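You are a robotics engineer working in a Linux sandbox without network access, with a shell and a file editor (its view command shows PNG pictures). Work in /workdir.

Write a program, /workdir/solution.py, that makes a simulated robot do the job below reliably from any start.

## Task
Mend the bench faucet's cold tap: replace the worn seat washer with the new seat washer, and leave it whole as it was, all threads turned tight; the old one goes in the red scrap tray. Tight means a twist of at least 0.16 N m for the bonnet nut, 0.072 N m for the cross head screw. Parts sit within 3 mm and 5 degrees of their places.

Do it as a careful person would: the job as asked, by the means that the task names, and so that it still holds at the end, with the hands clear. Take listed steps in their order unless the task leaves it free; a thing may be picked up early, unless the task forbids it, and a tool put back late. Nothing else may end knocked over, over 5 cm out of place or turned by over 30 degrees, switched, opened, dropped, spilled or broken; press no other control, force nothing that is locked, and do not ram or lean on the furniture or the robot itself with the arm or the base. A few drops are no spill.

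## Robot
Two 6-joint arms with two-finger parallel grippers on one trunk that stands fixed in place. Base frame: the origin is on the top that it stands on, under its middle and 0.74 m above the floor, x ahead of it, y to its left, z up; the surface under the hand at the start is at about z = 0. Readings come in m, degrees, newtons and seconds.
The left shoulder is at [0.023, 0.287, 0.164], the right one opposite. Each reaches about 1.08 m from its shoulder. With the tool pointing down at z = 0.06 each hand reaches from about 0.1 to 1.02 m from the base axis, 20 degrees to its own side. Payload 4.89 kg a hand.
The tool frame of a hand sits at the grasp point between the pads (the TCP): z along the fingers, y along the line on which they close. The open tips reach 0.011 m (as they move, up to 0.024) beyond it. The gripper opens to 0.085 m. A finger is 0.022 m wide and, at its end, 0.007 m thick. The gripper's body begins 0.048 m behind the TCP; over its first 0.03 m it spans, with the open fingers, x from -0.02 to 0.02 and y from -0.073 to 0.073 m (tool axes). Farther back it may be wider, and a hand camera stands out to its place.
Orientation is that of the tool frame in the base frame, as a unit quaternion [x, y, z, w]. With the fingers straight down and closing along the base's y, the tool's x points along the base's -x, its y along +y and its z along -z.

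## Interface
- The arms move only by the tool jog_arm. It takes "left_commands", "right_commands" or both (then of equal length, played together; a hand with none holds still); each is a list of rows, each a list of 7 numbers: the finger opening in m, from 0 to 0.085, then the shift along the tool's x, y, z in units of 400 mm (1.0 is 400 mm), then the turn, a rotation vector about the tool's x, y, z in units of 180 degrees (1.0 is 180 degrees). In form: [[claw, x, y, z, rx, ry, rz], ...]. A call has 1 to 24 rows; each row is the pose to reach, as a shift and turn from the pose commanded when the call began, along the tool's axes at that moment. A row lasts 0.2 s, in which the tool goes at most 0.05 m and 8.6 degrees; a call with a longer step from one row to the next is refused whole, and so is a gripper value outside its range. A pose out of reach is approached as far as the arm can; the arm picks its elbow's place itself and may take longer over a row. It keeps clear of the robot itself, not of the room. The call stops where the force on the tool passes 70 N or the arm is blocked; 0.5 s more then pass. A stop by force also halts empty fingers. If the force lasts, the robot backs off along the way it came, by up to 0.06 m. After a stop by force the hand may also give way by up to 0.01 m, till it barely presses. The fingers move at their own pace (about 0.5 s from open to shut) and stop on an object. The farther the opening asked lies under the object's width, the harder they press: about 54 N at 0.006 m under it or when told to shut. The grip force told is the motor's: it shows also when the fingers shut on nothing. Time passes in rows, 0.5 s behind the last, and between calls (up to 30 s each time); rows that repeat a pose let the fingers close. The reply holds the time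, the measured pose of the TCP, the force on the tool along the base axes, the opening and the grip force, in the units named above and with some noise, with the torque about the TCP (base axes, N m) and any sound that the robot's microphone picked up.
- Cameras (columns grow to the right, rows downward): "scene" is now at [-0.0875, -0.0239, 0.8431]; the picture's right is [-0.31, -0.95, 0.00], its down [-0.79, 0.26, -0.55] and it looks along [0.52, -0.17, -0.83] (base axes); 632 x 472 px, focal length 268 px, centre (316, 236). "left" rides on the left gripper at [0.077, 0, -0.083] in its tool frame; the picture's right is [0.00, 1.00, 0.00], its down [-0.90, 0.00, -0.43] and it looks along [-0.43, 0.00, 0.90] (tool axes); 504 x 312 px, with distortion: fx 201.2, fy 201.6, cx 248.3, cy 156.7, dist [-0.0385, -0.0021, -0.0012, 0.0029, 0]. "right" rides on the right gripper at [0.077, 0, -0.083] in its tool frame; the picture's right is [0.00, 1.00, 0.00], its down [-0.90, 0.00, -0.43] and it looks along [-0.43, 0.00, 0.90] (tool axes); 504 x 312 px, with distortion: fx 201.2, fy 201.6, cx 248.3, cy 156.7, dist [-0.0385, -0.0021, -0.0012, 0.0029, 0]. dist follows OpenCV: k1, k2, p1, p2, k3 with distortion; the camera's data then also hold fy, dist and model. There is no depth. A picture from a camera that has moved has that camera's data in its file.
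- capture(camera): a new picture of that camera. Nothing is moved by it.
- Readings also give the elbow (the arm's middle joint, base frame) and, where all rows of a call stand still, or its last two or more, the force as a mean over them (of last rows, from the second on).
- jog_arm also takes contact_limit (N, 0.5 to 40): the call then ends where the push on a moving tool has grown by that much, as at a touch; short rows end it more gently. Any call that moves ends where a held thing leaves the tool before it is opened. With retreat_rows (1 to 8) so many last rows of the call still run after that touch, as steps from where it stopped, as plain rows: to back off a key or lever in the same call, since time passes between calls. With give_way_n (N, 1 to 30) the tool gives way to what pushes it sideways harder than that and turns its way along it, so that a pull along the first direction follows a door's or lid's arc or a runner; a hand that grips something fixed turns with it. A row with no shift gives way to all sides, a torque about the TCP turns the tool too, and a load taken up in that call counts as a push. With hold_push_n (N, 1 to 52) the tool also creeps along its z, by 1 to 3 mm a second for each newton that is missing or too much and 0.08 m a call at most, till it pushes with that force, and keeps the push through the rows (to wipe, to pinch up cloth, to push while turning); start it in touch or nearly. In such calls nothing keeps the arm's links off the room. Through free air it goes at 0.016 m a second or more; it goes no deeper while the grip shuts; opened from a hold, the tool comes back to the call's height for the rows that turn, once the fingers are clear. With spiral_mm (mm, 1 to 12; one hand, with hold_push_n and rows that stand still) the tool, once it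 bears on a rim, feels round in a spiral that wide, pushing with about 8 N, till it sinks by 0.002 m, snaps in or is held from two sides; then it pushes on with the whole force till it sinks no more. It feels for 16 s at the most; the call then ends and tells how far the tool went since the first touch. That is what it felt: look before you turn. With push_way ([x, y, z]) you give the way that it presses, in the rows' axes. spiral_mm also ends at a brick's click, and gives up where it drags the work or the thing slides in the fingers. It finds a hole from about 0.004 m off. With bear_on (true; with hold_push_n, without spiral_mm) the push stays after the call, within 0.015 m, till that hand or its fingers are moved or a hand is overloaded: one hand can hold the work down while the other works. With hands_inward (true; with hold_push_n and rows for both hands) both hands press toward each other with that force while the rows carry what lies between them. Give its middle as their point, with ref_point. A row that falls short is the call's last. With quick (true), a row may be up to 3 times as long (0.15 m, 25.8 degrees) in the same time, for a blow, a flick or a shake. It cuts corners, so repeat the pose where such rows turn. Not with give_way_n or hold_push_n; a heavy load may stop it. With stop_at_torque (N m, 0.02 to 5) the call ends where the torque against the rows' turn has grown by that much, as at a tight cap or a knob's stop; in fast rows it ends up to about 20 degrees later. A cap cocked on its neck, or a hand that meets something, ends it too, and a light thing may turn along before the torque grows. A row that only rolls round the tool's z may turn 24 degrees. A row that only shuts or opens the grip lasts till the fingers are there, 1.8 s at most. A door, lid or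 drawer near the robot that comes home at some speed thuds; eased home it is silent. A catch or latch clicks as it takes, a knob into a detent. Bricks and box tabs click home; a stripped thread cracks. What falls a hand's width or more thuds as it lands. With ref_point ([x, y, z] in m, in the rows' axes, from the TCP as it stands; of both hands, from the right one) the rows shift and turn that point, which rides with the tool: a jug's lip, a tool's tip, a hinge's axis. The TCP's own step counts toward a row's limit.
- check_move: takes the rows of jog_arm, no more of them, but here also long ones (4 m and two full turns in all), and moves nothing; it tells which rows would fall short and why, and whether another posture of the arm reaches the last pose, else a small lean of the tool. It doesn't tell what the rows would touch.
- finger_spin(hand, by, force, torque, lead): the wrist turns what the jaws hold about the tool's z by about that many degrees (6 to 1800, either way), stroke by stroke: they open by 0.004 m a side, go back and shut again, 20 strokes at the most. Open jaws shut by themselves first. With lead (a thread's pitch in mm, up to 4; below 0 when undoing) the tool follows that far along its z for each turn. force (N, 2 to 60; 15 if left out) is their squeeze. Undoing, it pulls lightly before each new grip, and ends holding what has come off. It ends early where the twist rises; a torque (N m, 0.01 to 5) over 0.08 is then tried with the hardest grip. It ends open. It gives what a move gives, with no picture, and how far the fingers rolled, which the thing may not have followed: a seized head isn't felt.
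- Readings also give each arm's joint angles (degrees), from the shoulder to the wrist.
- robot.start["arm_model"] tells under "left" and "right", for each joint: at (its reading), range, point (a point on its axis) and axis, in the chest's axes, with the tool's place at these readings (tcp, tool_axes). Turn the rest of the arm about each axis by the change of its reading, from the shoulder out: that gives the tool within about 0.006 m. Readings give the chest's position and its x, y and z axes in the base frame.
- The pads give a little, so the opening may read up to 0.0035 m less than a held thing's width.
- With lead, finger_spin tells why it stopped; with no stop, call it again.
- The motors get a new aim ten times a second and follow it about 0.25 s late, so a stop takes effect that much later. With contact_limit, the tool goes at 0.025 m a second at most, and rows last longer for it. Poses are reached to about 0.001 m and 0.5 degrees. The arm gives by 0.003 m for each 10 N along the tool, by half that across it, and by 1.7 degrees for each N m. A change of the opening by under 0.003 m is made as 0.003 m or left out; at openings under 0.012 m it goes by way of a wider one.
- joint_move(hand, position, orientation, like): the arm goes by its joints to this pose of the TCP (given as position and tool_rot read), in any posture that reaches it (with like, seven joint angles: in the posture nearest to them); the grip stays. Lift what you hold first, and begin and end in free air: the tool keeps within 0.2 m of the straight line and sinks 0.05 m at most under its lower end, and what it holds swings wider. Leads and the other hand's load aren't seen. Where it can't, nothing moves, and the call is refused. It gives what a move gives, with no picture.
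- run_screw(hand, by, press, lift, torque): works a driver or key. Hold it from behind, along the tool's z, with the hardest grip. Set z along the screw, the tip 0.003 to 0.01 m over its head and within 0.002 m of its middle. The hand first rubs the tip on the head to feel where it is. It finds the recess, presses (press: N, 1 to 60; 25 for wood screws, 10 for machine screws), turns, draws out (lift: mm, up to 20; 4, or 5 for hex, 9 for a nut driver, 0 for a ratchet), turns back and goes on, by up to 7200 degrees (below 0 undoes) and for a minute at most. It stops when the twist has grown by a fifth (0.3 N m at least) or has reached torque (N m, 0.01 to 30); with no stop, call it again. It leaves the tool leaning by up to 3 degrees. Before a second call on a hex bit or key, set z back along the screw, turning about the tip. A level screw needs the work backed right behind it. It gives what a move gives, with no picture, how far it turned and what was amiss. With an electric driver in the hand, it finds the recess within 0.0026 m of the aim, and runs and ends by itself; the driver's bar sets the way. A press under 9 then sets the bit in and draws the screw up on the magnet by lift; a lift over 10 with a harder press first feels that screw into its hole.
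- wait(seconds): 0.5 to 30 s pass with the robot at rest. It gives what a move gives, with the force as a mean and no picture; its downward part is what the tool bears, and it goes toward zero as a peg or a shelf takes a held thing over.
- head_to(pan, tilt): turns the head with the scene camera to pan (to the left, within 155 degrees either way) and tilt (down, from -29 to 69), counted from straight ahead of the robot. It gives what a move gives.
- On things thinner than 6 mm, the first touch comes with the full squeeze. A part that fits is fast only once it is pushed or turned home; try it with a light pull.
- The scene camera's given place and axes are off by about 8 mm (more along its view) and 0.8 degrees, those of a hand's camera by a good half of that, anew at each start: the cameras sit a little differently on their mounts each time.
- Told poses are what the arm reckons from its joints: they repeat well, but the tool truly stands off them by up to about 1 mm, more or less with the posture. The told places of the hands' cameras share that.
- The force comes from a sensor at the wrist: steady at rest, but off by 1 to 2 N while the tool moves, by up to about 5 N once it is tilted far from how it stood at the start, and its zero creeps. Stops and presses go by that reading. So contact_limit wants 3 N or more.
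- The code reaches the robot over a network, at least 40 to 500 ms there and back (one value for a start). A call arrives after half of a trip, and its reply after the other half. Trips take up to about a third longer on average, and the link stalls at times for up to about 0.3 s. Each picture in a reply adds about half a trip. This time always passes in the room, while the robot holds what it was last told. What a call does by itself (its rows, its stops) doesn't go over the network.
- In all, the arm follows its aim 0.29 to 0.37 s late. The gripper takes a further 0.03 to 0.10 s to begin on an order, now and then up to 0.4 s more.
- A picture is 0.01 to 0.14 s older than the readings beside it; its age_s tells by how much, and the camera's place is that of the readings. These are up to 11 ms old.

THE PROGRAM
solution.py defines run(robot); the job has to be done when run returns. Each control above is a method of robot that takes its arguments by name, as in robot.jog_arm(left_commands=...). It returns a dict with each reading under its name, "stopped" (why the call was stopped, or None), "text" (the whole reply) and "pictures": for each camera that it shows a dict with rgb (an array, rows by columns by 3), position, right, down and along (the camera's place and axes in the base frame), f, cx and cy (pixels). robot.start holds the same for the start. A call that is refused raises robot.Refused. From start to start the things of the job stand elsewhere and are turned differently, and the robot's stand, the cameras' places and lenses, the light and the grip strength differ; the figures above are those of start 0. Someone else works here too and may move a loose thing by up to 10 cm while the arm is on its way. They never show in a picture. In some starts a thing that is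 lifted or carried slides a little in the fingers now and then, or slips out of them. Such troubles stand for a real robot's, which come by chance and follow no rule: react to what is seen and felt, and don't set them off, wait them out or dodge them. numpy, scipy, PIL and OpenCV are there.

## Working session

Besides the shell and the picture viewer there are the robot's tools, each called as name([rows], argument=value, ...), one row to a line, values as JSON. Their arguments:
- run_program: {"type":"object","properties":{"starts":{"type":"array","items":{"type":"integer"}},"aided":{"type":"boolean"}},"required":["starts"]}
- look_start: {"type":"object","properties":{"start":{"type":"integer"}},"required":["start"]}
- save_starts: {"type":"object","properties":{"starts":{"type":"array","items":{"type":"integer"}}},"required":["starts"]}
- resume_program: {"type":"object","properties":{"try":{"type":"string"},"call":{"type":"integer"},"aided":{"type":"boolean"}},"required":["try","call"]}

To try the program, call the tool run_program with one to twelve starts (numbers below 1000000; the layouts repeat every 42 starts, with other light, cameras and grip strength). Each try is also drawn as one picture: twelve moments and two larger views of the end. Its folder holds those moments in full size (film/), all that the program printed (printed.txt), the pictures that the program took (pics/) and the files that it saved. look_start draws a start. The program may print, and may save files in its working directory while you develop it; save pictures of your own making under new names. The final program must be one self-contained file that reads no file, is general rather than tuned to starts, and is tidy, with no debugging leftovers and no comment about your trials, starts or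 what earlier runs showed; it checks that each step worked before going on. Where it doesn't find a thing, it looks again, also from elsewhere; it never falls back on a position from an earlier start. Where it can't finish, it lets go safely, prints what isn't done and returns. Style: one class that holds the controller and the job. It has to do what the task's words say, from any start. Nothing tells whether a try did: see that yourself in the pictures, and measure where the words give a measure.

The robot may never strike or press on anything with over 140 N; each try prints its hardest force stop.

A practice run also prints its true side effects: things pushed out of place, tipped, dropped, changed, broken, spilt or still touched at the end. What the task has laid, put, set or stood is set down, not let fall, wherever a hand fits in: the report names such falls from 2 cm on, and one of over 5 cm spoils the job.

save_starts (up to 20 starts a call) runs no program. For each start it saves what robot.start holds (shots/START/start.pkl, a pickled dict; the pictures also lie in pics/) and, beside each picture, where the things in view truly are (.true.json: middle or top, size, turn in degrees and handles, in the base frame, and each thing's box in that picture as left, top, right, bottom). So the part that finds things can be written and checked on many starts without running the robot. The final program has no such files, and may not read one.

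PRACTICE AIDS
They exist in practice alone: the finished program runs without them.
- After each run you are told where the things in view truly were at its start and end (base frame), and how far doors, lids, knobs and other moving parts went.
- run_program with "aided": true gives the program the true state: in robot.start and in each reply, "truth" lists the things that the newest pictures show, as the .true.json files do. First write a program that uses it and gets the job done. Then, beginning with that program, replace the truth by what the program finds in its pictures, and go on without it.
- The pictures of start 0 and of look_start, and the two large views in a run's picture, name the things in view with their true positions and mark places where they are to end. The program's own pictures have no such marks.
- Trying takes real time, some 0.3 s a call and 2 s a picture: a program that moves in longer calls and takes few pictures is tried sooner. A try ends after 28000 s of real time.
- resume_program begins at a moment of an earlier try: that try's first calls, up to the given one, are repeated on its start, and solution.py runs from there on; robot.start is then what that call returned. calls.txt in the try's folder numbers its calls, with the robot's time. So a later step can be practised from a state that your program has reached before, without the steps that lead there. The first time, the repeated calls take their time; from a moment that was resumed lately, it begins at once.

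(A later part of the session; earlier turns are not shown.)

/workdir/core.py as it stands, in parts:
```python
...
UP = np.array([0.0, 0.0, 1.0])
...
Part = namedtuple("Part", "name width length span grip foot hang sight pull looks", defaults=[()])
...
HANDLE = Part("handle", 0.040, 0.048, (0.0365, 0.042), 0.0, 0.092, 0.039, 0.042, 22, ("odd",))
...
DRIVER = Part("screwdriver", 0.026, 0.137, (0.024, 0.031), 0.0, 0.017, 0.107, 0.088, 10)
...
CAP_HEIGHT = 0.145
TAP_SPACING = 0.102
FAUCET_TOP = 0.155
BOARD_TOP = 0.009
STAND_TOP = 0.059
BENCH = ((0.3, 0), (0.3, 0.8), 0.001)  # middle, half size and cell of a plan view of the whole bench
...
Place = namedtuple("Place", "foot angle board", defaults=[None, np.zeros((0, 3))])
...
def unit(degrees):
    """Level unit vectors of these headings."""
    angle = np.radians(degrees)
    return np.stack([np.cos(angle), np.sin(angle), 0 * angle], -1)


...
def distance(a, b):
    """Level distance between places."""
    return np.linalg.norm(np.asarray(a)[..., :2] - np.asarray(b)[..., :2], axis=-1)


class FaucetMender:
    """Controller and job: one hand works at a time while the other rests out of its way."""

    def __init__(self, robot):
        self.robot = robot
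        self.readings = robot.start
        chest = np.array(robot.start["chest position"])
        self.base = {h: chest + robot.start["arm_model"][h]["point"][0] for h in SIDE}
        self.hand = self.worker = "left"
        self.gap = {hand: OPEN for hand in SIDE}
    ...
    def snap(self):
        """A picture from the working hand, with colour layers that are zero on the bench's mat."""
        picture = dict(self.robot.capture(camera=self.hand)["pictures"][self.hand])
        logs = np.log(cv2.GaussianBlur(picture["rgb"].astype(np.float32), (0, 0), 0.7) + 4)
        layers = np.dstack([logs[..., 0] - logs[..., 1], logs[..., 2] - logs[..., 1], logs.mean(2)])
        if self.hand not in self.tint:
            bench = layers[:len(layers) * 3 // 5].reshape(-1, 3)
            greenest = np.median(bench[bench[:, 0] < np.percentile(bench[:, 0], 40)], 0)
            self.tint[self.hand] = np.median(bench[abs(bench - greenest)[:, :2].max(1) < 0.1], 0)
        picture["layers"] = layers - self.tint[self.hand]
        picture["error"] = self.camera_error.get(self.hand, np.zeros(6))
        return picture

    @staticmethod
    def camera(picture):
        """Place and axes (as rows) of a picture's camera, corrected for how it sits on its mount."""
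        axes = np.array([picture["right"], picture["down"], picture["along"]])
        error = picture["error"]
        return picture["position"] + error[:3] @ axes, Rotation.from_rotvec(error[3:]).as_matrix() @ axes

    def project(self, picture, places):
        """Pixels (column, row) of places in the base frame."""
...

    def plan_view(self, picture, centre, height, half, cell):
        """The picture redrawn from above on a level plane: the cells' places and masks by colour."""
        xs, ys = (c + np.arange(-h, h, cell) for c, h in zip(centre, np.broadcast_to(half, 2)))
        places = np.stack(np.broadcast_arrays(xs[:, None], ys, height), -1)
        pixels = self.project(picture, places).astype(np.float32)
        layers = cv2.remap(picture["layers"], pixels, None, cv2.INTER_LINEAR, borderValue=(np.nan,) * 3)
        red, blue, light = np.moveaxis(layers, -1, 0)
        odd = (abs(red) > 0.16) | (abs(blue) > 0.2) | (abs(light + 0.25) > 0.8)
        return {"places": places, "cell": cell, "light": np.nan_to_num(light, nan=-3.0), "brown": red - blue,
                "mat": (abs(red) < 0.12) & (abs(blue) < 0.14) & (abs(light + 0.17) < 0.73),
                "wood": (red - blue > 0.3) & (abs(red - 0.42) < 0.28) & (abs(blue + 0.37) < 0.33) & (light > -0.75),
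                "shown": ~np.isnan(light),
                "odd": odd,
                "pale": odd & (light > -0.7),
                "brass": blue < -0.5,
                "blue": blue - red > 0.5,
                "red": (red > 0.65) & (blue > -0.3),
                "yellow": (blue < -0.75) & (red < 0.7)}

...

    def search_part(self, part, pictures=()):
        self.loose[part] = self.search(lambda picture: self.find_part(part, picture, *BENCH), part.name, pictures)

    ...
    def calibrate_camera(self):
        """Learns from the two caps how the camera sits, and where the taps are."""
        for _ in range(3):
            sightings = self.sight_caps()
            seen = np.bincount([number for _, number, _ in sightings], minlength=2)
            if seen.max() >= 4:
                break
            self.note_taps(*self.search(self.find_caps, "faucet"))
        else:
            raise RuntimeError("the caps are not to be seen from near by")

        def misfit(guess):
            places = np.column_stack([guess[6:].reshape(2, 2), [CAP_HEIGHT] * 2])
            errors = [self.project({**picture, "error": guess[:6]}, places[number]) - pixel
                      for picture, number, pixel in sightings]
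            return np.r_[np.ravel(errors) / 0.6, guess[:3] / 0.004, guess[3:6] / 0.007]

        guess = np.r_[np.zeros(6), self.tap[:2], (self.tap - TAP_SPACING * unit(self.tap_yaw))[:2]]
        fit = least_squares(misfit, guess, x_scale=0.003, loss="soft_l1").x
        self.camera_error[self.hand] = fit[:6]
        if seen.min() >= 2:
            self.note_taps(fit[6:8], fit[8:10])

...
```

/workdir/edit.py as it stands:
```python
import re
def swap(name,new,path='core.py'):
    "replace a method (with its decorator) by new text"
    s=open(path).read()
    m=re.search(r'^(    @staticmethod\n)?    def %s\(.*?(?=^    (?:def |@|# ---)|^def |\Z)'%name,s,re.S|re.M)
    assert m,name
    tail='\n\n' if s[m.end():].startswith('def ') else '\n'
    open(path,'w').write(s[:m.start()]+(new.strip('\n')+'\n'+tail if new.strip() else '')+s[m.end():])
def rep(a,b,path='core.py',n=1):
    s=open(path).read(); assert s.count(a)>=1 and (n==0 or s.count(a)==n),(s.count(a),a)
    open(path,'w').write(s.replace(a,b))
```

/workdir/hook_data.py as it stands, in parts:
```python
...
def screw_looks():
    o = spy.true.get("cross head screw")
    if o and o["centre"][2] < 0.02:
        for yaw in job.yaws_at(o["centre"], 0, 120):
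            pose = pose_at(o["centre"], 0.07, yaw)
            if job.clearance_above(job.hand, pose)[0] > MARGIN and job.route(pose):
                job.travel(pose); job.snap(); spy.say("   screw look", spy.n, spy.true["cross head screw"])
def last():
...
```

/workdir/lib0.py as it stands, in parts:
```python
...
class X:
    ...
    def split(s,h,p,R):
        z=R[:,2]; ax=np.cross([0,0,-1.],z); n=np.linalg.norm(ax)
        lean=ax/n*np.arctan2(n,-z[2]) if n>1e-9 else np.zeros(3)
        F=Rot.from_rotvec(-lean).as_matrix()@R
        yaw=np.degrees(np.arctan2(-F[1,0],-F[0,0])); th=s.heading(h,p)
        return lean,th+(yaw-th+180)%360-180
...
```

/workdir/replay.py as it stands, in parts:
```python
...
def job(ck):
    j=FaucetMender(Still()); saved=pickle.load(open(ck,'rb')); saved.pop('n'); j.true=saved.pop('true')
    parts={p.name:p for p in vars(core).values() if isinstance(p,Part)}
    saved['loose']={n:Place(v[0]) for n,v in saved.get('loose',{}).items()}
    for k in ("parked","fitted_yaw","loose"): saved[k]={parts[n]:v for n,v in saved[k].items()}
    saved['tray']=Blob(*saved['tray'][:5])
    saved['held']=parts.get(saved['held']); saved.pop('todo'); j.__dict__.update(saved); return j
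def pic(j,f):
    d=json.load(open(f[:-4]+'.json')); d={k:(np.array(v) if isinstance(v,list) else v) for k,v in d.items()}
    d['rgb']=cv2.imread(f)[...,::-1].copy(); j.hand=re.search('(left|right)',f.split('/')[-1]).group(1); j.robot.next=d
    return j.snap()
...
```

View /workdir/v/deck.png

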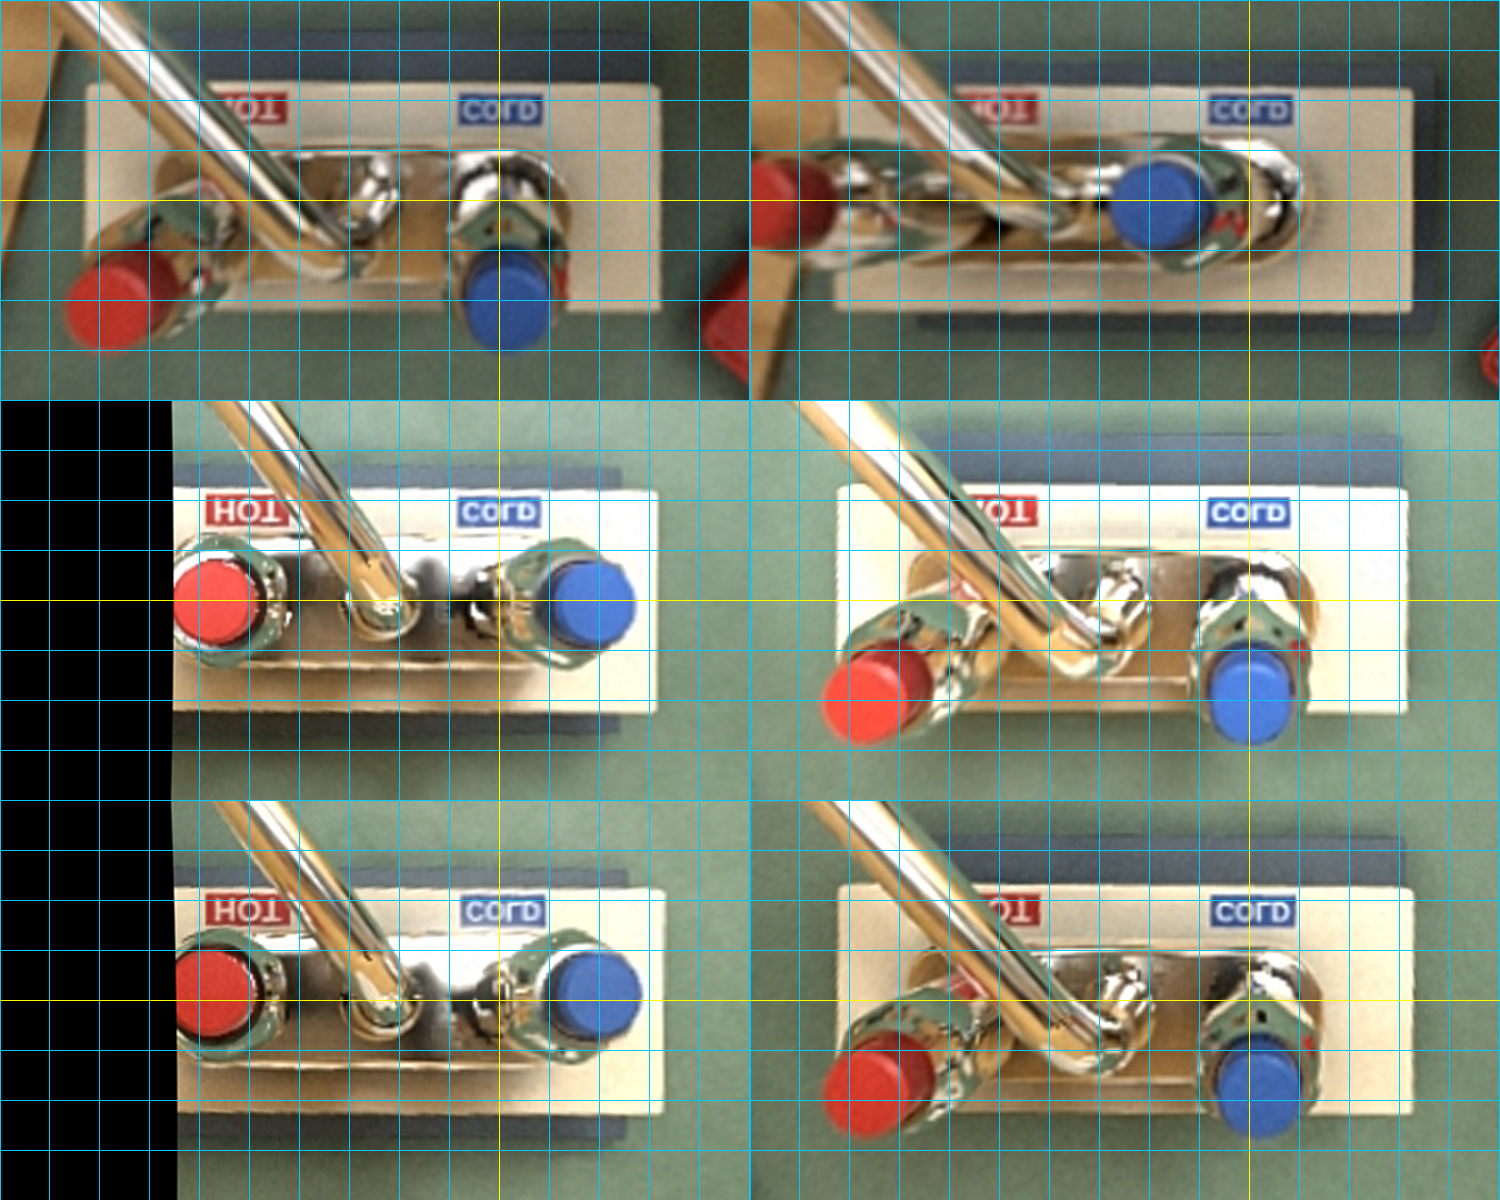

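```bash
cd /workdir && cat > v/e2.py <<'EOF'
import sys; sys.path.insert(0,'.')
from edit import *
rep('''        xs, ys = (c + np.arange(-h, h, cell) for c, h in zip(centre, np.broadcast_to(half, 2)))
        places = np.stack(np.broadcast_arrays(xs[:, None], ys, height), -1)
        pixels = self.project(picture, places).astype(np.float32)
        layers = cv2.remap(picture["layers"], pixels, None, cv2.INTER_LINEAR, borderValue=(np.nan,) * 3)
        red, blue, light = np.moveaxis(layers, -1, 0)
''','''        places = plane(centre, height, half, cell)
        red, blue, light = np.moveaxis(self.sample(picture, picture["layers"], places), -1, 0)
''')
rep('''    def plan_view(self''','''    def sample(self, picture, layers, places):
        """What three layers of a picture hold at a grid of places; not a number where it doesn't show them."""
        pixels = self.project(picture, places).astype(np.float32)
        return cv2.remap(layers, pixels, None, cv2.INTER_LINEAR, borderValue=(np.nan,) * 3)

    def plan_view(self''')
rep('''class FaucetMender:
''','''def plane(centre, height, half, cell):
    """A level grid of places."""
    xs, ys = (c + np.arange(-h, h, cell) for c, h in zip(centre, np.broadcast_to(half, 2)))
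    return np.stack(np.broadcast_arrays(xs[:, None], ys, height), -1)


class FaucetMender:
''')
rep('''        picture["error"] = self.camera_error.get(self.hand, np.zeros(6))
''','''        picture["error"] = self.camera_error.get(self.hand, np.zeros(6))
        picture["loose"] = dict(self.loose)
''')
rep('''        self.camera_error[self.hand] = fit[:6]
''','''        self.camera_error[self.hand] = fit[:6]
        self.first_pictures[self.hand] = [{**first, "error": fit[:6]} for first in self.first_pictures[self.hand]]
''')
rep('''    def search_part(self''','''    def on_faucet(self, places):
        """Coordinates along and across the faucet, from its middle."""
        return [(places - self.tap) @ unit(self.tap_yaw + turn) + shift for turn, shift in ((0, TAP_SPACING / 2), (90, 0))]

    def change(self, part, first, picture, places):
        """For each place 1 if it looks otherwise than in the first picture, -1 if the same, 0 if that can't be told."""
        now = self.sample(picture, picture["layers"] - np.median(picture["layers"] - first["layers"], (0, 1)), places)
        low, high = (self.sample(first, bound(first["layers"], (3, 3, 1)), places)
                     for bound in (ndimage.minimum_filter, ndimage.maximum_filter))
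        beyond = (np.maximum(low - now, now - high) * [1.5, 1.5, 1]).max(-1)
        told = ~np.isnan(beyond) & (np.maximum(now, high)[..., 2] > -0.8)
        known = [(self.tap, 0.08, CAP_HEIGHT, 0.024), (self.driver, STAND_TOP, FAUCET_TOP, 0.022)]
        known += [(place.foot, place.foot[2], place.foot[2] + other.length, other.width / 2 + 0.008)
                  for other, place in chain(first["loose"].items(), self.loose.items())]
        eye = self.camera(picture)[0]
        for foot, bottom, top, radius in known:
            for height in np.arange(top, bottom - 0.01, -0.015):
                told &= distance(eye + (places - eye) * (height - eye[2]) / (places[..., 2:] - eye[2]), foot) > radius
        return np.where(beyond > 0.2, 1, -1) * told

    def find_change(self, part, pictures):
        """The place of a part by what is new on the bench or on the faucet's deck."""
        cell, size = 0.0015, min(part.width, part.length)
        places = plane(BENCH[0], 0.0, BENCH[1], cell)
        along, across = self.on_faucet(places)
        on_deck = (abs(along) < DECK[0] + 0.004) & (abs(across) < DECK[1] + 0.004)
        places[..., 2] = size / 2 + DECK[2] * on_deck
        votes = np.array([self.change(part, *pair, places) for pair in zip(self.first_pictures[self.hand], pictures)])
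        ayes = (votes > 0).sum(0)
        new = (ayes >= 2) & (ayes >= 1.5 * (votes < 0).sum(0))
        new &= np.hypot(np.maximum(0, abs(along) - TAP_SPACING / 2), across) > PLATE_RADIUS
        self.dbg = votes, new, places
        patches, count = ndimage.label(ndimage.binary_closing(new, iterations=2))
        best = None
        for number in range(1, count + 1):
            patch = patches == number
            share = patch.sum() * cell ** 2 / (part.width * part.length)
            score = ayes[patch].mean() * min(share, 1 / share)
            if best is None or score > best[0]:
                best = (score, np.average(places[patch], 0, ayes[patch] ** 2), share)
        return best

    def search_part(self''')
rep('''BOARD_TOP = 0.009
''','''DECK = (0.115, 0.045, 0.062)  # half length, half width and height of the faucet's deck
PLATE_RADIUS = 0.026
BOARD_TOP = 0.009
''')
EOF
python v/e2.py; cat > v/ch1.py <<'EOF'
import sys,time; sys.path.insert(0,'.')
from replay import *
from multiprocessing import Pool
parts={p.name:p for p in vars(core).values() if isinstance(p,Part)}
SCREW=parts.get('screw') or Part("screw",0.009,0.015,(0,1),0,0,0,0.004,0)
KEY={'blue cap':'blue button cap','handle':'fluted cold handle','bonnet nut':'bonnet nut','cartridge':'cold stem cartridge','worn washer':'worn seat washer','screwdriver':'short cross screwdriver','screw':'cross head screw'}
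def load(st):
    d=pickle.load(open('runs/050_start%d/x_data.pkl'%st,'rb')); j=job(sorted(glob.glob('runs/050_start%d/x_ck*.pkl'%st),key=lambda f:int(f.split('ck')[1][:-4]))[2])
    j0=job(sorted(glob.glob('runs/050_start%d/x_ck*.pkl'%st),key=lambda f:int(f.split('ck')[1][:-4]))[0])
    j.hand=d['hand']; fix=lambda ps,**k:[{**p,'layers':p['layers'].astype(np.float32),'error':d['error'],**k} for p in ps]
    j.first_pictures={j.hand:fix(d['first'],loose=j0.loose)}
    return d,j,fix
def one(st):
    d,j,fix=load(st); out=[]
    for k,s in enumerate(d['samples']):
        if s['part']=='screwdriver': continue
        j.loose={parts[n]:Place(v[0]) for n,v in s['loose'].items()}
        todo=[parts[s['part']]]+([SCREW] if s['part']=='handle' else [])
        for part in todo:
            if part is SCREW:
                if 'fluted cold handle' in s['true']: j.loose[HANDLE]=Place(np.array(s['true']['fluted cold handle']['centre'])*[1,1,0])
            elif k>1 and s['true'].get('cross head screw'): j.loose[SCREW]=Place(np.array(s['true']['cross head screw']['centre'])*[1,1,0])
            t=time.time(); r=j.find_change(part,fix(s['pictures'])); o=s['true'].get(KEY[part.name])
            out.append('%d %d %-11s %s true %s tilt %s err %s  %.1fs'%(st,k,part.name,r and ('%.1f %s share %.2f'%(r[0],r[1].round(3),r[2])),o and o['centre'],o and o.get('tilt'),r and o and '%.1f'%(1000*distance(r[1],o['centre'])),time.time()-t))
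            votes,new,pl=j.dbg
            im=np.dstack([(votes>0).sum(0)*40,new*255,(votes<0).sum(0)*20]).clip(0,255).astype(np.uint8)
            cv2.imwrite('v/chv_%d_%d_%s.png'%(st,k,part.name.split()[-1]),im[...,::-1])
    return out
if __name__=='__main__':
    for o in Pool(6).map(one,[64,65,67,68,69,70,71,72,73,74]): print('\n'.join(o))
EOF
nproc; python v/ch1.py
```

```text
2
64 0 blue cap    2.4 [ 0.245 -0.265  0.007] share 2.36 true [0.245, -0.264, 0.007] tilt 180 err 0.9  10.4s
64 1 handle      1.7 [ 0.495 -0.44   0.02 ] share 2.13 true [0.493, -0.445, 0.02] tilt 90 err 5.4  9.5s
64 1 screw       0.9 [ 0.525 -0.429  0.004] share 3.80 true [0.447, -0.034, 0.004] tilt 77 err 402.8  5.4s
64 2 bonnet nut  2.3 [ 0.519 -0.423  0.013] share 0.69 true [0.375, -0.191, 0.075] tilt 0 err 273.5  9.0s
64 3 cartridge   4.6 [ 0.425 -0.122  0.011] share 0.85 true [0.429, -0.121, 0.009] tilt 103 err 3.6  10.1s
64 4 worn washer 2.2 [ 0.357 -0.169  0.068] share 1.05 true [0.356, -0.165, 0.068] tilt 0 err 4.4  11.6s
65 0 blue cap    3.5 [0.417 0.088 0.007] share 2.15 true [0.417, 0.088, 0.007] tilt 180 err 0.2  12.0s
65 1 handle      3.8 [ 0.346 -0.013  0.081] share 0.71 true [0.343, -0.015, 0.086] tilt 0 err 3.9  15.7s
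65 1 screw       1.8 [ 0.358 -0.03   0.066] share 1.65 true [0.332, -0.012, 0.112] tilt 96 err 31.3  11.4s
65 2 bonnet nut  3.7 [ 0.276 -0.019  0.071] share 1.46 true [0.271, -0.02, 0.075] tilt 0 err 4.8  14.3s
65 3 cartridge   5.3 [ 0.232 -0.083  0.01 ] share 0.74 true [0.227, -0.09, 0.021] tilt 0 err 8.9  10.6s
65 4 worn washer 4.8 [0.334 0.047 0.068] share 0.91 true [0.381, 0.036, 0.007] tilt 90 err 47.9  16.7s
67 0 blue cap    1.9 [0.012 0.346 0.007] share 1.95 true [0.008, 0.346, 0.011] tilt 90 err 3.7  13.1s
67 1 handle      5.7 [0.401 0.034 0.02 ] share 1.07 true [0.325, 0.006, 0.209] tilt 0 err 81.2  15.0s
67 1 screw       1.7 [ 0.505 -0.034  0.004] share 0.33 true [0.282, 0.001, 0.133] tilt 0 err 225.7  12.8s
67 2 bonnet nut  2.8 [ 0.459 -0.083  0.013] share 2.31 true None tilt None err None  15.0s
67 3 cartridge   3.6 [ 0.285 -0.088  0.011] share 0.59 true None tilt None err None  15.3s
67 4 worn washer 3.6 [ 0.245 -0.019  0.068] share 1.49 true None tilt None err None  15.3s
68 0 blue cap    3.1 [ 0.284 -0.15   0.069] share 1.88 true [0.284, -0.15, 0.069] tilt 0 err 0.4  13.5s
68 1 handle      5.0 [ 0.027 -0.183  0.02 ] share 1.12 true [0.236, -0.11, 0.208] tilt 0 err 221.1  13.3s
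68 1 screw       1.0 [ 0.143 -0.237  0.004] share 0.18 true [0.241, -0.156, 0.133] tilt 0 err 127.2  13.7s
68 2 bonnet nut  2.8 [ 0.096 -0.289  0.013] share 2.18 true [0.241, -0.156, 0.099] tilt 0 err 196.6  12.5s
68 3 cartridge   4.4 [ 0.191 -0.316  0.01 ] share 1.38 true None tilt None err None  14.3s
68 4 worn washer 1.8 [ 0.464 -0.034  0.005] share 2.09 true None tilt None err None  16.6s
69 0 blue cap    2.3 [ 0.475 -0.17   0.007] share 2.43 true [0.472, -0.171, 0.011] tilt 90 err 3.4  8.6s
69 1 handle      4.2 [ 0.432 -0.172  0.02 ] share 1.26 true [0.443, -0.177, 0.02] tilt 90 err 11.9  14.1s
69 1 screw       1.3 [0.395 0.024 0.004] share 0.25 true [0.391, 0.024, 0.004] tilt 77 err 4.2  14.4s
69 2 bonnet nut  2.7 [ 0.449 -0.144  0.013] share 0.75 true [0.026, 0.138, 0.014] tilt 90 err 508.1  13.8s
69 3 cartridge   5.0 [ 0.225 -0.163  0.067] share 1.02 true [0.22, -0.169, 0.071] tilt 103 err 7.2  17.7s
69 4 worn washer 2.7 [ 0.22  -0.186  0.067] share 0.89 true [0.219, -0.182, 0.069] tilt 90 err 4.2  19.4s
70 0 blue cap    0.1 [ 0.398 -0.15   0.007] share 0.03 true [0.387, -0.154, 0.019] tilt 180 err 12.0  9.6s
70 1 handle      3.5 [ 0.489 -0.04   0.02 ] share 1.47 true [0.49, -0.036, 0.02] tilt 90 err 4.0  9.7s
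70 1 screw       1.8 [ 0.511 -0.058  0.004] share 0.42 true [0.488, -0.01, 0.004] tilt 76 err 53.0  9.7s
70 2 bonnet nut  2.5 [ 0.438 -0.148  0.013] share 2.00 true [0.439, -0.148, 0.013] tilt 180 err 0.6  10.4s
70 3 cartridge   2.8 [ 0.446 -0.204  0.011] share 0.64 true [0.447, -0.206, 0.021] tilt 0 err 2.1  11.4s
70 4 worn washer 1.2 [ 0.533 -0.031  0.006] share 1.62 true [0.458, -0.163, 0.007] tilt 90 err 151.7  15.1s
71 0 blue cap    1.8 [ 0.266 -0.15   0.064] share 2.08 true [0.266, -0.147, 0.069] tilt 0 err 3.0  8.9s
71 1 handle      3.1 [ 0.187 -0.173  0.02 ] share 1.74 true [0.179, -0.181, 0.02] tilt 90 err 11.6  6.6s
71 1 screw       0.9 [ 0.268 -0.151  0.067] share 2.88 true [0.105, -0.028, 0.004] tilt 77 err 204.5  8.3s
71 2 bonnet nut  3.6 [ 0.208 -0.164  0.013] share 1.30 true [0.325, -0.216, 0.013] tilt 180 err 128.1  8.0s
71 3 cartridge   4.4 [ 0.207 -0.164  0.011] share 1.12 true [0.479, -0.017, 0.009] tilt 103 err 309.3  4.6s
71 4 worn washer 1.8 [ 0.351 -0.041  0.005] share 2.60 true [0.352, -0.04, 0.006] tilt 0 err 1.6  8.1s
72 0 blue cap    2.1 [ 0.167 -0.264  0.007] share 2.09 true [0.166, -0.262, 0.007] tilt 0 err 2.0  9.2s
72 1 handle      2.7 [ 0.46  -0.237  0.02 ] share 1.83 true [0.381, -0.243, 0.209] tilt 0 err 79.5  8.8s
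72 1 screw       0.2 [ 0.438 -0.342  0.004] share 0.05 true [0.339, -0.242, 0.133] tilt 0 err 140.4  6.9s
72 2 bonnet nut  2.3 [ 0.307 -0.208  0.075] share 0.47 true None tilt None err None  5.6s
72 3 cartridge   4.2 [ 0.452 -0.307  0.01 ] share 1.34 true [0.457, -0.311, 0.009] tilt 103 err 6.1  3.3s
72 4 worn washer 2.5 [ 0.356 -0.294  0.067] share 1.74 true [0.355, -0.296, 0.068] tilt 0 err 2.5  3.8s
73 0 blue cap    1.9 [ 0.364 -0.152  0.007] share 2.91 true [0.367, -0.151, 0.007] tilt 180 err 3.5  8.5s
74 0 blue cap    1.3 [ 0.509 -0.046  0.007] share 2.00 true [0.507, -0.044, 0.011] tilt 90 err 3.3  8.6s
74 1 handle      3.8 [0.293 0.064 0.078] share 0.75 true [0.287, 0.065, 0.086] tilt 0 err 6.3  3.6s
74 1 screw       2.8 [0.317 0.072 0.066] share 0.87 true [0.287, 0.065, 0.104] tilt 0 err 30.9  6.1s
74 2 bonnet nut  4.5 [ 0.012 -0.072  0.013] share 0.93 true [-0.009, -0.079, 0.013] tilt 180 err 22.0  4.2s
74 3 cartridge   6.9 [0.208 0.114 0.01 ] share 1.04 true [0.199, 0.112, 0.009] tilt 103 err 8.9  4.5s
74 4 worn washer 3.5 [0.351 0.135 0.068] share 0.73 true [0.325, 0.215, 0.019] tilt 90 err 83.9  5.0s
```

```bash
cd /workdir && cat > v/e3.py <<'EOF'
import sys; sys.path.insert(0,'.')
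from edit import *
swap('change','''
    def change(self, first, picture):
        """For each pixel 1 if it shows something new, -1 if the same as at first or a shadow, 0 if it tells nothing."""
        now = picture["layers"] - np.median(picture["layers"] - first["layers"], (0, 1))
        low, high = (bound(first["layers"], (4, 4, 1)) for bound in (ndimage.minimum_filter, ndimage.maximum_filter))
        new = ((now < low - [0.12, 0.12, 0.65]) | (now > high + [0.12, 0.12, 0.2])).any(-1)
        votes = np.where(new, 1, -1).astype(np.float32) * (np.maximum(now, high)[..., 2] > -0.9)
        known = [(self.tap + 0.08 * UP, 0.07, 0.024), (self.driver * [1, 1, 0] + STAND_TOP * UP, 0.1, 0.022)]
        known += [(place.foot, part.length, np.hypot(part.width, part.length) / 2 + 0.008)
                  for part, place in chain(first["loose"].items(), self.loose.items())]
        for foot, height, radius in known:
            rim = foot + radius * unit(np.arange(0, 360, 30))
            outline = self.project(picture, np.r_[rim, rim + height * UP]).clip(-3000, 3000).astype(np.int32)
            cv2.fillConvexPoly(votes, cv2.convexHull(outline), 0)
        return votes
''')
swap('find_change','''
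    def find_change(self, part, pictures):
        """The place of a part by what is new on the bench or on the faucet's deck."""
        cell, size = 0.001, min(part.width, part.length)
        places = plane(BENCH[0], 0.0, BENCH[1], cell)
        along, across = self.on_faucet(places)
        on_deck = (abs(along) < DECK[0] + 0.004) & (abs(across) < DECK[1] + 0.004)
        places[..., 2] = size / 2 + DECK[2] * on_deck
        votes = np.nan_to_num([self.sample(picture, self.change(first, picture), places)
                               for first, picture in zip(self.first_pictures[self.hand], pictures)])
        ayes, noes = votes.clip(0, 1).sum(0), -votes.clip(-1, 0).sum(0)
        lead = (ayes - 0.5 * noes).clip(0) * (np.hypot(np.maximum(0, abs(along) - TAP_SPACING / 2), across) > PLATE_RADIUS)
        smooth = ndimage.gaussian_filter(lead, 0.3 * np.sqrt(part.width * part.length) / cell)
        self.dbg = votes, lead > 1, places
        peak = np.unravel_index(np.argmax(smooth), smooth.shape)
        near = (distance(places, places[peak]) < 0.75 * max(part.width, part.length)) & (on_deck == on_deck[peak])
        return smooth[peak], np.average(places[near], 0, lead[near] + 1e-9), (lead[near] > 1).sum() * cell ** 2 / part.width / part.length
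''')
rep("borderValue=(np.nan,) * 3)","borderValue=(np.nan,) * 3)")
EOF
python v/e3.py; sed -i 's/Pool(6)/Pool(2)/' v/ch1.py; python v/ch1.py
```

```text
64 0 blue cap    5.7 [ 0.244 -0.267  0.007] share 2.00 true [0.245, -0.264, 0.007] tilt 180 err 2.9  0.6s
64 1 handle      3.2 [ 0.498 -0.454  0.02 ] share 1.24 true [0.493, -0.445, 0.02] tilt 90 err 10.3  0.6s
64 1 screw       1.2 [ 0.448 -0.034  0.004] share 0.35 true [0.447, -0.034, 0.004] tilt 77 err 1.5  0.5s
64 2 bonnet nut  4.1 [ 0.374 -0.187  0.075] share 0.79 true [0.375, -0.191, 0.075] tilt 0 err 4.0  0.5s
64 3 cartridge   5.1 [ 0.429 -0.182  0.011] share 1.29 true [0.429, -0.121, 0.009] tilt 103 err 60.5  0.6s
64 4 worn washer 6.0 [ 0.431 -0.182  0.005] share 2.27 true [0.356, -0.165, 0.068] tilt 0 err 76.9  0.5s
65 0 blue cap    7.7 [0.417 0.088 0.007] share 2.24 true [0.417, 0.088, 0.007] tilt 180 err 0.5  0.7s
65 1 handle      1.6 [ 0.348 -0.016  0.082] share 0.46 true [0.343, -0.015, 0.086] tilt 0 err 5.0  0.8s
65 1 screw       0.5 [ 0.368 -0.03   0.066] share 0.17 true [0.332, -0.012, 0.112] tilt 96 err 40.2  0.7s
65 2 bonnet nut  4.5 [ 0.275 -0.019  0.075] share 1.01 true [0.271, -0.02, 0.075] tilt 0 err 4.3  0.7s
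65 3 cartridge   3.4 [ 0.226 -0.089  0.01 ] share 0.42 true [0.227, -0.09, 0.021] tilt 0 err 1.6  0.7s
65 4 worn washer 6.3 [0.381 0.037 0.005] share 1.90 true [0.381, 0.036, 0.007] tilt 90 err 0.5  0.6s
67 0 blue cap    4.0 [0.007 0.348 0.007] share 1.41 true [0.008, 0.346, 0.011] tilt 90 err 2.2  0.8s
67 1 handle      1.8 [0.405 0.032 0.02 ] share 0.56 true [0.325, 0.006, 0.209] tilt 0 err 84.2  0.8s
67 1 screw       4.3 [0.4   0.031 0.005] share 2.01 true [0.282, 0.001, 0.133] tilt 0 err 122.1  0.7s
67 2 bonnet nut  6.4 [ 0.462 -0.086  0.013] share 1.67 true None tilt None err None  0.6s
67 3 cartridge   6.1 [ 0.463 -0.087  0.011] share 1.51 true None tilt None err None  0.7s
67 4 worn washer 7.0 [ 0.461 -0.088  0.006] share 2.27 true None tilt None err None  0.6s
68 0 blue cap    5.6 [ 0.284 -0.152  0.069] share 1.60 true [0.284, -0.15, 0.069] tilt 0 err 1.7  0.8s
68 1 handle      0.9 [ 0.285 -0.152  0.082] share 0.20 true [0.236, -0.11, 0.208] tilt 0 err 64.1  0.7s
68 1 screw       2.4 [ 0.29  -0.147  0.067] share 1.45 true [0.241, -0.156, 0.133] tilt 0 err 49.8  0.6s
68 2 bonnet nut  5.6 [ 0.093 -0.291  0.013] share 1.60 true [0.241, -0.156, 0.099] tilt 0 err 200.2  0.6s
68 3 cartridge   5.4 [ 0.091 -0.292  0.011] share 1.47 true None tilt None err None  0.7s
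68 4 worn washer 6.5 [ 0.098 -0.287  0.006] share 2.13 true None tilt None err None  0.7s
69 0 blue cap    5.8 [ 0.475 -0.171  0.007] share 2.29 true [0.472, -0.171, 0.011] tilt 90 err 2.7  0.7s
69 1 handle      2.2 [ 0.439 -0.187  0.02 ] share 0.48 true [0.443, -0.177, 0.02] tilt 90 err 10.9  0.7s
69 1 screw       1.5 [0.395 0.024 0.004] share 0.27 true [0.391, 0.024, 0.004] tilt 77 err 4.0  0.6s
69 2 bonnet nut  1.1 [0.021 0.134 0.013] share 0.56 true [0.026, 0.138, 0.014] tilt 90 err 6.0  0.7s
69 3 cartridge   1.7 [ 0.217 -0.172  0.073] share 0.33 true [0.22, -0.169, 0.071] tilt 103 err 4.3  0.6s
69 4 worn washer 7.8 [ 0.165 -0.262  0.006] share 2.27 true [0.219, -0.182, 0.069] tilt 90 err 96.5  0.6s
70 0 blue cap    0.3 [ 0.397 -0.151  0.007] share 0.06 true [0.387, -0.154, 0.019] tilt 180 err 10.6  0.5s
70 1 handle      4.1 [ 0.489 -0.033  0.02 ] share 0.88 true [0.49, -0.036, 0.02] tilt 90 err 2.9  0.6s
70 1 screw       0.1 [ 0.33  -0.728  0.004] share 0.00 true [0.488, -0.01, 0.004] tilt 76 err 734.7  0.5s
70 2 bonnet nut  4.6 [ 0.441 -0.147  0.013] share 1.55 true [0.439, -0.148, 0.013] tilt 180 err 2.2  0.5s
70 3 cartridge   2.7 [ 0.448 -0.206  0.01 ] share 0.46 true [0.447, -0.206, 0.021] tilt 0 err 1.2  0.5s
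70 4 worn washer 0.8 [ 0.465 -0.165  0.006] share 0.34 true [0.458, -0.163, 0.007] tilt 90 err 7.5  0.5s
71 0 blue cap    4.0 [ 0.266 -0.149  0.069] share 1.33 true [0.266, -0.147, 0.069] tilt 0 err 1.6  0.6s
71 1 handle      4.1 [ 0.179 -0.181  0.02 ] share 0.96 true [0.179, -0.181, 0.02] tilt 90 err 0.5  0.6s
71 1 screw       2.8 [ 0.264 -0.153  0.066] share 1.39 true [0.105, -0.028, 0.004] tilt 77 err 202.9  0.5s
71 2 bonnet nut  5.4 [ 0.325 -0.218  0.013] share 1.52 true [0.325, -0.216, 0.013] tilt 180 err 1.6  0.5s
71 3 cartridge   2.8 [ 0.48  -0.015  0.011] share 0.99 true [0.479, -0.017, 0.009] tilt 103 err 2.0  0.6s
71 4 worn washer 4.9 [ 0.352 -0.04   0.005] share 1.77 true [0.352, -0.04, 0.006] tilt 0 err 0.7  0.5s
72 0 blue cap    4.4 [ 0.166 -0.264  0.007] share 1.98 true [0.166, -0.262, 0.007] tilt 0 err 1.6  0.5s
72 1 handle      2.8 [ 0.458 -0.245  0.02 ] share 0.56 true [0.381, -0.243, 0.209] tilt 0 err 76.9  0.6s
72 1 screw       5.9 [ 0.466 -0.245  0.004] share 2.93 true [0.339, -0.242, 0.133] tilt 0 err 126.9  0.5s
72 2 bonnet nut  4.5 [ 0.461 -0.244  0.013] share 1.35 true None tilt None err None  0.5s
72 3 cartridge   4.5 [ 0.462 -0.244  0.011] share 1.43 true [0.457, -0.311, 0.009] tilt 103 err 66.9  0.5s
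72 4 worn washer 5.9 [ 0.463 -0.244  0.005] share 2.27 true [0.355, -0.296, 0.068] tilt 0 err 119.9  0.5s
73 0 blue cap    5.9 [ 0.364 -0.153  0.007] share 2.61 true [0.367, -0.151, 0.007] tilt 180 err 3.5  0.5s
74 0 blue cap    1.8 [ 0.51  -0.047  0.007] share 1.32 true [0.507, -0.044, 0.011] tilt 90 err 4.4  0.6s
74 1 handle      0.8 [0.289 0.064 0.082] share 0.28 true [0.287, 0.065, 0.086] tilt 0 err 2.1  0.7s
74 1 screw       0.2 [0.283 0.035 0.066] share 0.04 true [0.287, 0.065, 0.104] tilt 0 err 29.8  0.6s
74 2 bonnet nut  3.7 [ 0.006 -0.076  0.013] share 0.57 true [-0.009, -0.079, 0.013] tilt 180 err 15.7  0.6s
74 3 cartridge   4.8 [0.203 0.111 0.011] share 0.76 true [0.199, 0.112, 0.009] tilt 103 err 4.1  0.7s
74 4 worn washer 1.9 [0.352 0.136 0.068] share 0.74 true [0.325, 0.215, 0.019] tilt 90 err 83.9  0.6s
```

```bash
cd /workdir && grep -h "screw look" runs/050_*/x_log.txt | cut -c1-260; cat > v/scr.py <<'EOF'
import sys; sys.path.insert(0,'.')
from replay import *
import ast
rows=[]
for st in (64,69,70,71):
    d=pickle.load(open('runs/050_start%d/x_data.pkl'%st,'rb')); j=job(sorted(glob.glob('runs/050_start%d/x_ck*.pkl'%st),key=lambda f:int(f.split('ck')[1][:-4]))[2])
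    pics=sorted(glob.glob('runs/050_start%d/pics/*.png'%st)); 
    caps=[int(l.split()[0]) for l in open('runs/050_start%d/x_log.txt'%st) if ' capture ' in l]
    pics=[p for p in pics if not p.split('/')[-1].startswith('000')]
    row=[]
    for l in open('runs/050_start%d/x_log.txt'%st):
        if 'screw look' in l:
            n=int(l.split()[2]); o=ast.literal_eval(l[l.index('{'):]); 
            if n not in caps: continue
            f=pics[caps.index(n)] if len(pics)==len(caps) else None
            if not f: print(st,len(pics),len(caps)); continue
            p=pic(j,f); pl=plane(o['centre'][:2],0.003,0.025,0.0002)
            row.append(cv2.remap(p['rgb'],j.project(p,pl).astype(np.float32),None,cv2.INTER_CUBIC)[:250,:250]); print(st,n,f,o['yaw'])
    rows+=row
rows=rows[:12]+[rows[0]*0]*(12-len(rows[:12]))
cv2.imwrite('v/scr.png',np.vstack([np.hstack(rows[i:i+4]) for i in (0,4,8)])[...,::-1])
EOF
python v/scr.py
```

```text
   screw look 249 {'name': 'cross head screw', 'centre': [0.447, -0.034, 0.004], 'size': [0.009, 0.009, 0.015], 'yaw': 151.0, 'tilt': 77, 'foot_top_z': [-0.004, 0.011]}
   screw look 253 {'name': 'cross head screw', 'centre': [0.447, -0.034, 0.004], 'size': [0.009, 0.009, 0.015], 'yaw': 151.0, 'tilt': 77, 'foot_top_z': [-0.004, 0.011]}
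   screw look 257 {'name': 'cross head screw', 'centre': [0.447, -0.034, 0.004], 'size': [0.009, 0.009, 0.015], 'yaw': 151.0, 'tilt': 77, 'foot_top_z': [-0.004, 0.011]}
   screw look 268 {'name': 'cross head screw', 'centre': [0.391, 0.024, 0.004], 'size': [0.009, 0.009, 0.015], 'yaw': 22.0, 'tilt': 77, 'foot_top_z': [-0.004, 0.011]}
   screw look 272 {'name': 'cross head screw', 'centre': [0.391, 0.024, 0.004], 'size': [0.009, 0.009, 0.015], 'yaw': 22.0, 'tilt': 77, 'foot_top_z': [-0.004, 0.011]}
   screw look 276 {'name': 'cross head screw', 'centre': [0.391, 0.024, 0.004], 'size': [0.009, 0.009, 0.015], 'yaw': 22.0, 'tilt': 77, 'foot_top_z': [-0.004, 0.011]}
   screw look 244 {'name': 'cross head screw', 'centre': [0.488, -0.01, 0.004], 'size': [0.009, 0.009, 0.015], 'yaw': 173.0, 'tilt': 76, 'foot_top_z': [-0.003, 0.01]}
64 249 runs/050_start64/pics/292_right.png 151.0
64 253 runs/050_start64/pics/297_right.png 151.0
64 257 runs/050_start64/pics/301_right.png 151.0
69 268 runs/050_start69/pics/314_right.png 22.0
69 272 runs/050_start69/pics/318_right.png 22.0
69 276 runs/050_start69/pics/322_right.png 22.0
70 244 runs/050_start70/pics/286_right.png 173.0
```

View /workdir/v/scr.png

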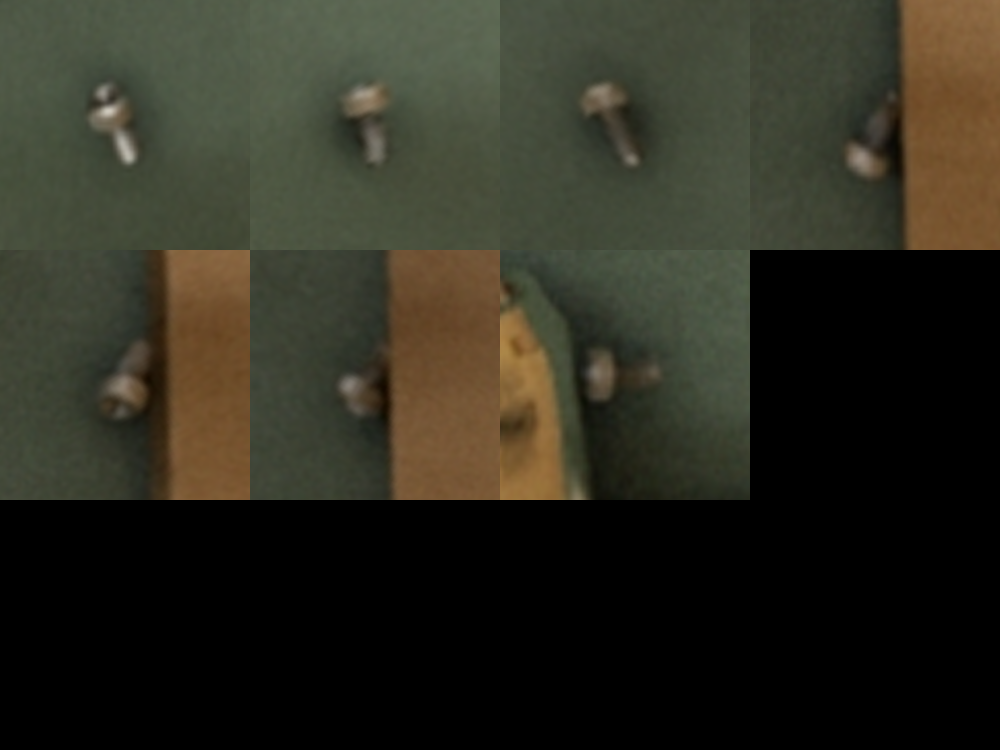

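```bash
cd /workdir && cat > v/drv.py <<'EOF'
import sys; sys.path.insert(0,'.'); sys.path.insert(0,'v')
from ch1 import *
rows=[]
for st in (64,65,67,69,71,74):
    d,j,fix=load(st); s=d['samples'][-1]; o=s['true']['short cross screwdriver']; print(st,o)
    j.loose={parts[n]:Place(v[0]) for n,v in s['loose'].items()}
    ps=fix(s['pictures']); print('   change',j.find_change(DRIVER,ps))
    row=[]
    for p in ps[:6]:
        pl=plane(o['centre'][:2],o['centre'][2],0.1,0.0008)
        im=cv2.remap(p['rgb'],j.project(p,pl).astype(np.float32),None,cv2.INTER_CUBIC)[:250,:250]
        v=j.plan_view(p,o['centre'][:2],o['centre'][2],0.1,0.0008)
        c=cv2.findContours(v['yellow'].astype(np.uint8),cv2.RETR_EXTERNAL,cv2.CHAIN_APPROX_NONE)[0]; im=np.ascontiguousarray(im); cv2.drawContours(im,c,-1,(255,0,255),1)
        row.append(im)
    rows.append(np.hstack(row))
cv2.imwrite('v/drv.png',np.vstack(rows)[...,::-1])
EOF
python v/drv.py
```

```text
64 {'name': 'short cross screwdriver', 'centre': [0.387, -0.127, 0.015], 'size': [0.03, 0.027, 0.137], 'yaw': 6.0, 'tilt': 91, 'foot_top_z': [-0.006, 0.035]}
   change (np.float32(2.6877027), array([ 0.3952, -0.1184,  0.013 ]), np.float64(0.8495227400336889))
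65 {'name': 'short cross screwdriver', 'centre': [0.404, 0.23, 0.013], 'size': [0.03, 0.027, 0.137], 'yaw': -79.0, 'tilt': 89, 'foot_top_z': [-0.002, 0.027]}
   change (np.float32(1.9268117), array([0.4321, 0.2342, 0.013 ]), np.float64(0.6830432341381245))
67 {'name': 'short cross screwdriver', 'centre': [0.355, 0.072, 0.013], 'size': [0.03, 0.027, 0.137], 'yaw': -179.0, 'tilt': 89, 'foot_top_z': [-0.008, 0.033]}
   change (np.float32(5.189592), array([0.3586, 0.0964, 0.013 ]), np.float64(1.010948905109489))
69 {'name': 'short cross screwdriver', 'centre': [0.367, -0.202, 0.013], 'size': [0.03, 0.027, 0.137], 'yaw': -3.0, 'tilt': 89, 'foot_top_z': [-0.008, 0.033]}
   change (np.float32(4.8318763), array([ 0.3698, -0.1753,  0.013 ]), np.float64(0.7692307692307692))
71 {'name': 'short cross screwdriver', 'centre': [0.404, 0.227, 0.022], 'size': [0.03, 0.027, 0.137], 'yaw': -61.0, 'tilt': 89, 'foot_top_z': [0.001, 0.042]}
   change (np.float32(0.95020866), array([0.4158, 0.236 , 0.013 ]), np.float64(0.4494665918023582))
74 {'name': 'short cross screwdriver', 'centre': [0.407, 0.115, 0.041], 'size': [0.03, 0.027, 0.137], 'yaw': -51.0, 'tilt': 117, 'foot_top_z': [-0.007, 0.088]}
   change (np.float32(4.4546843), array([0.4376, 0.1304, 0.013 ]), np.float64(0.6636720943290285))
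```

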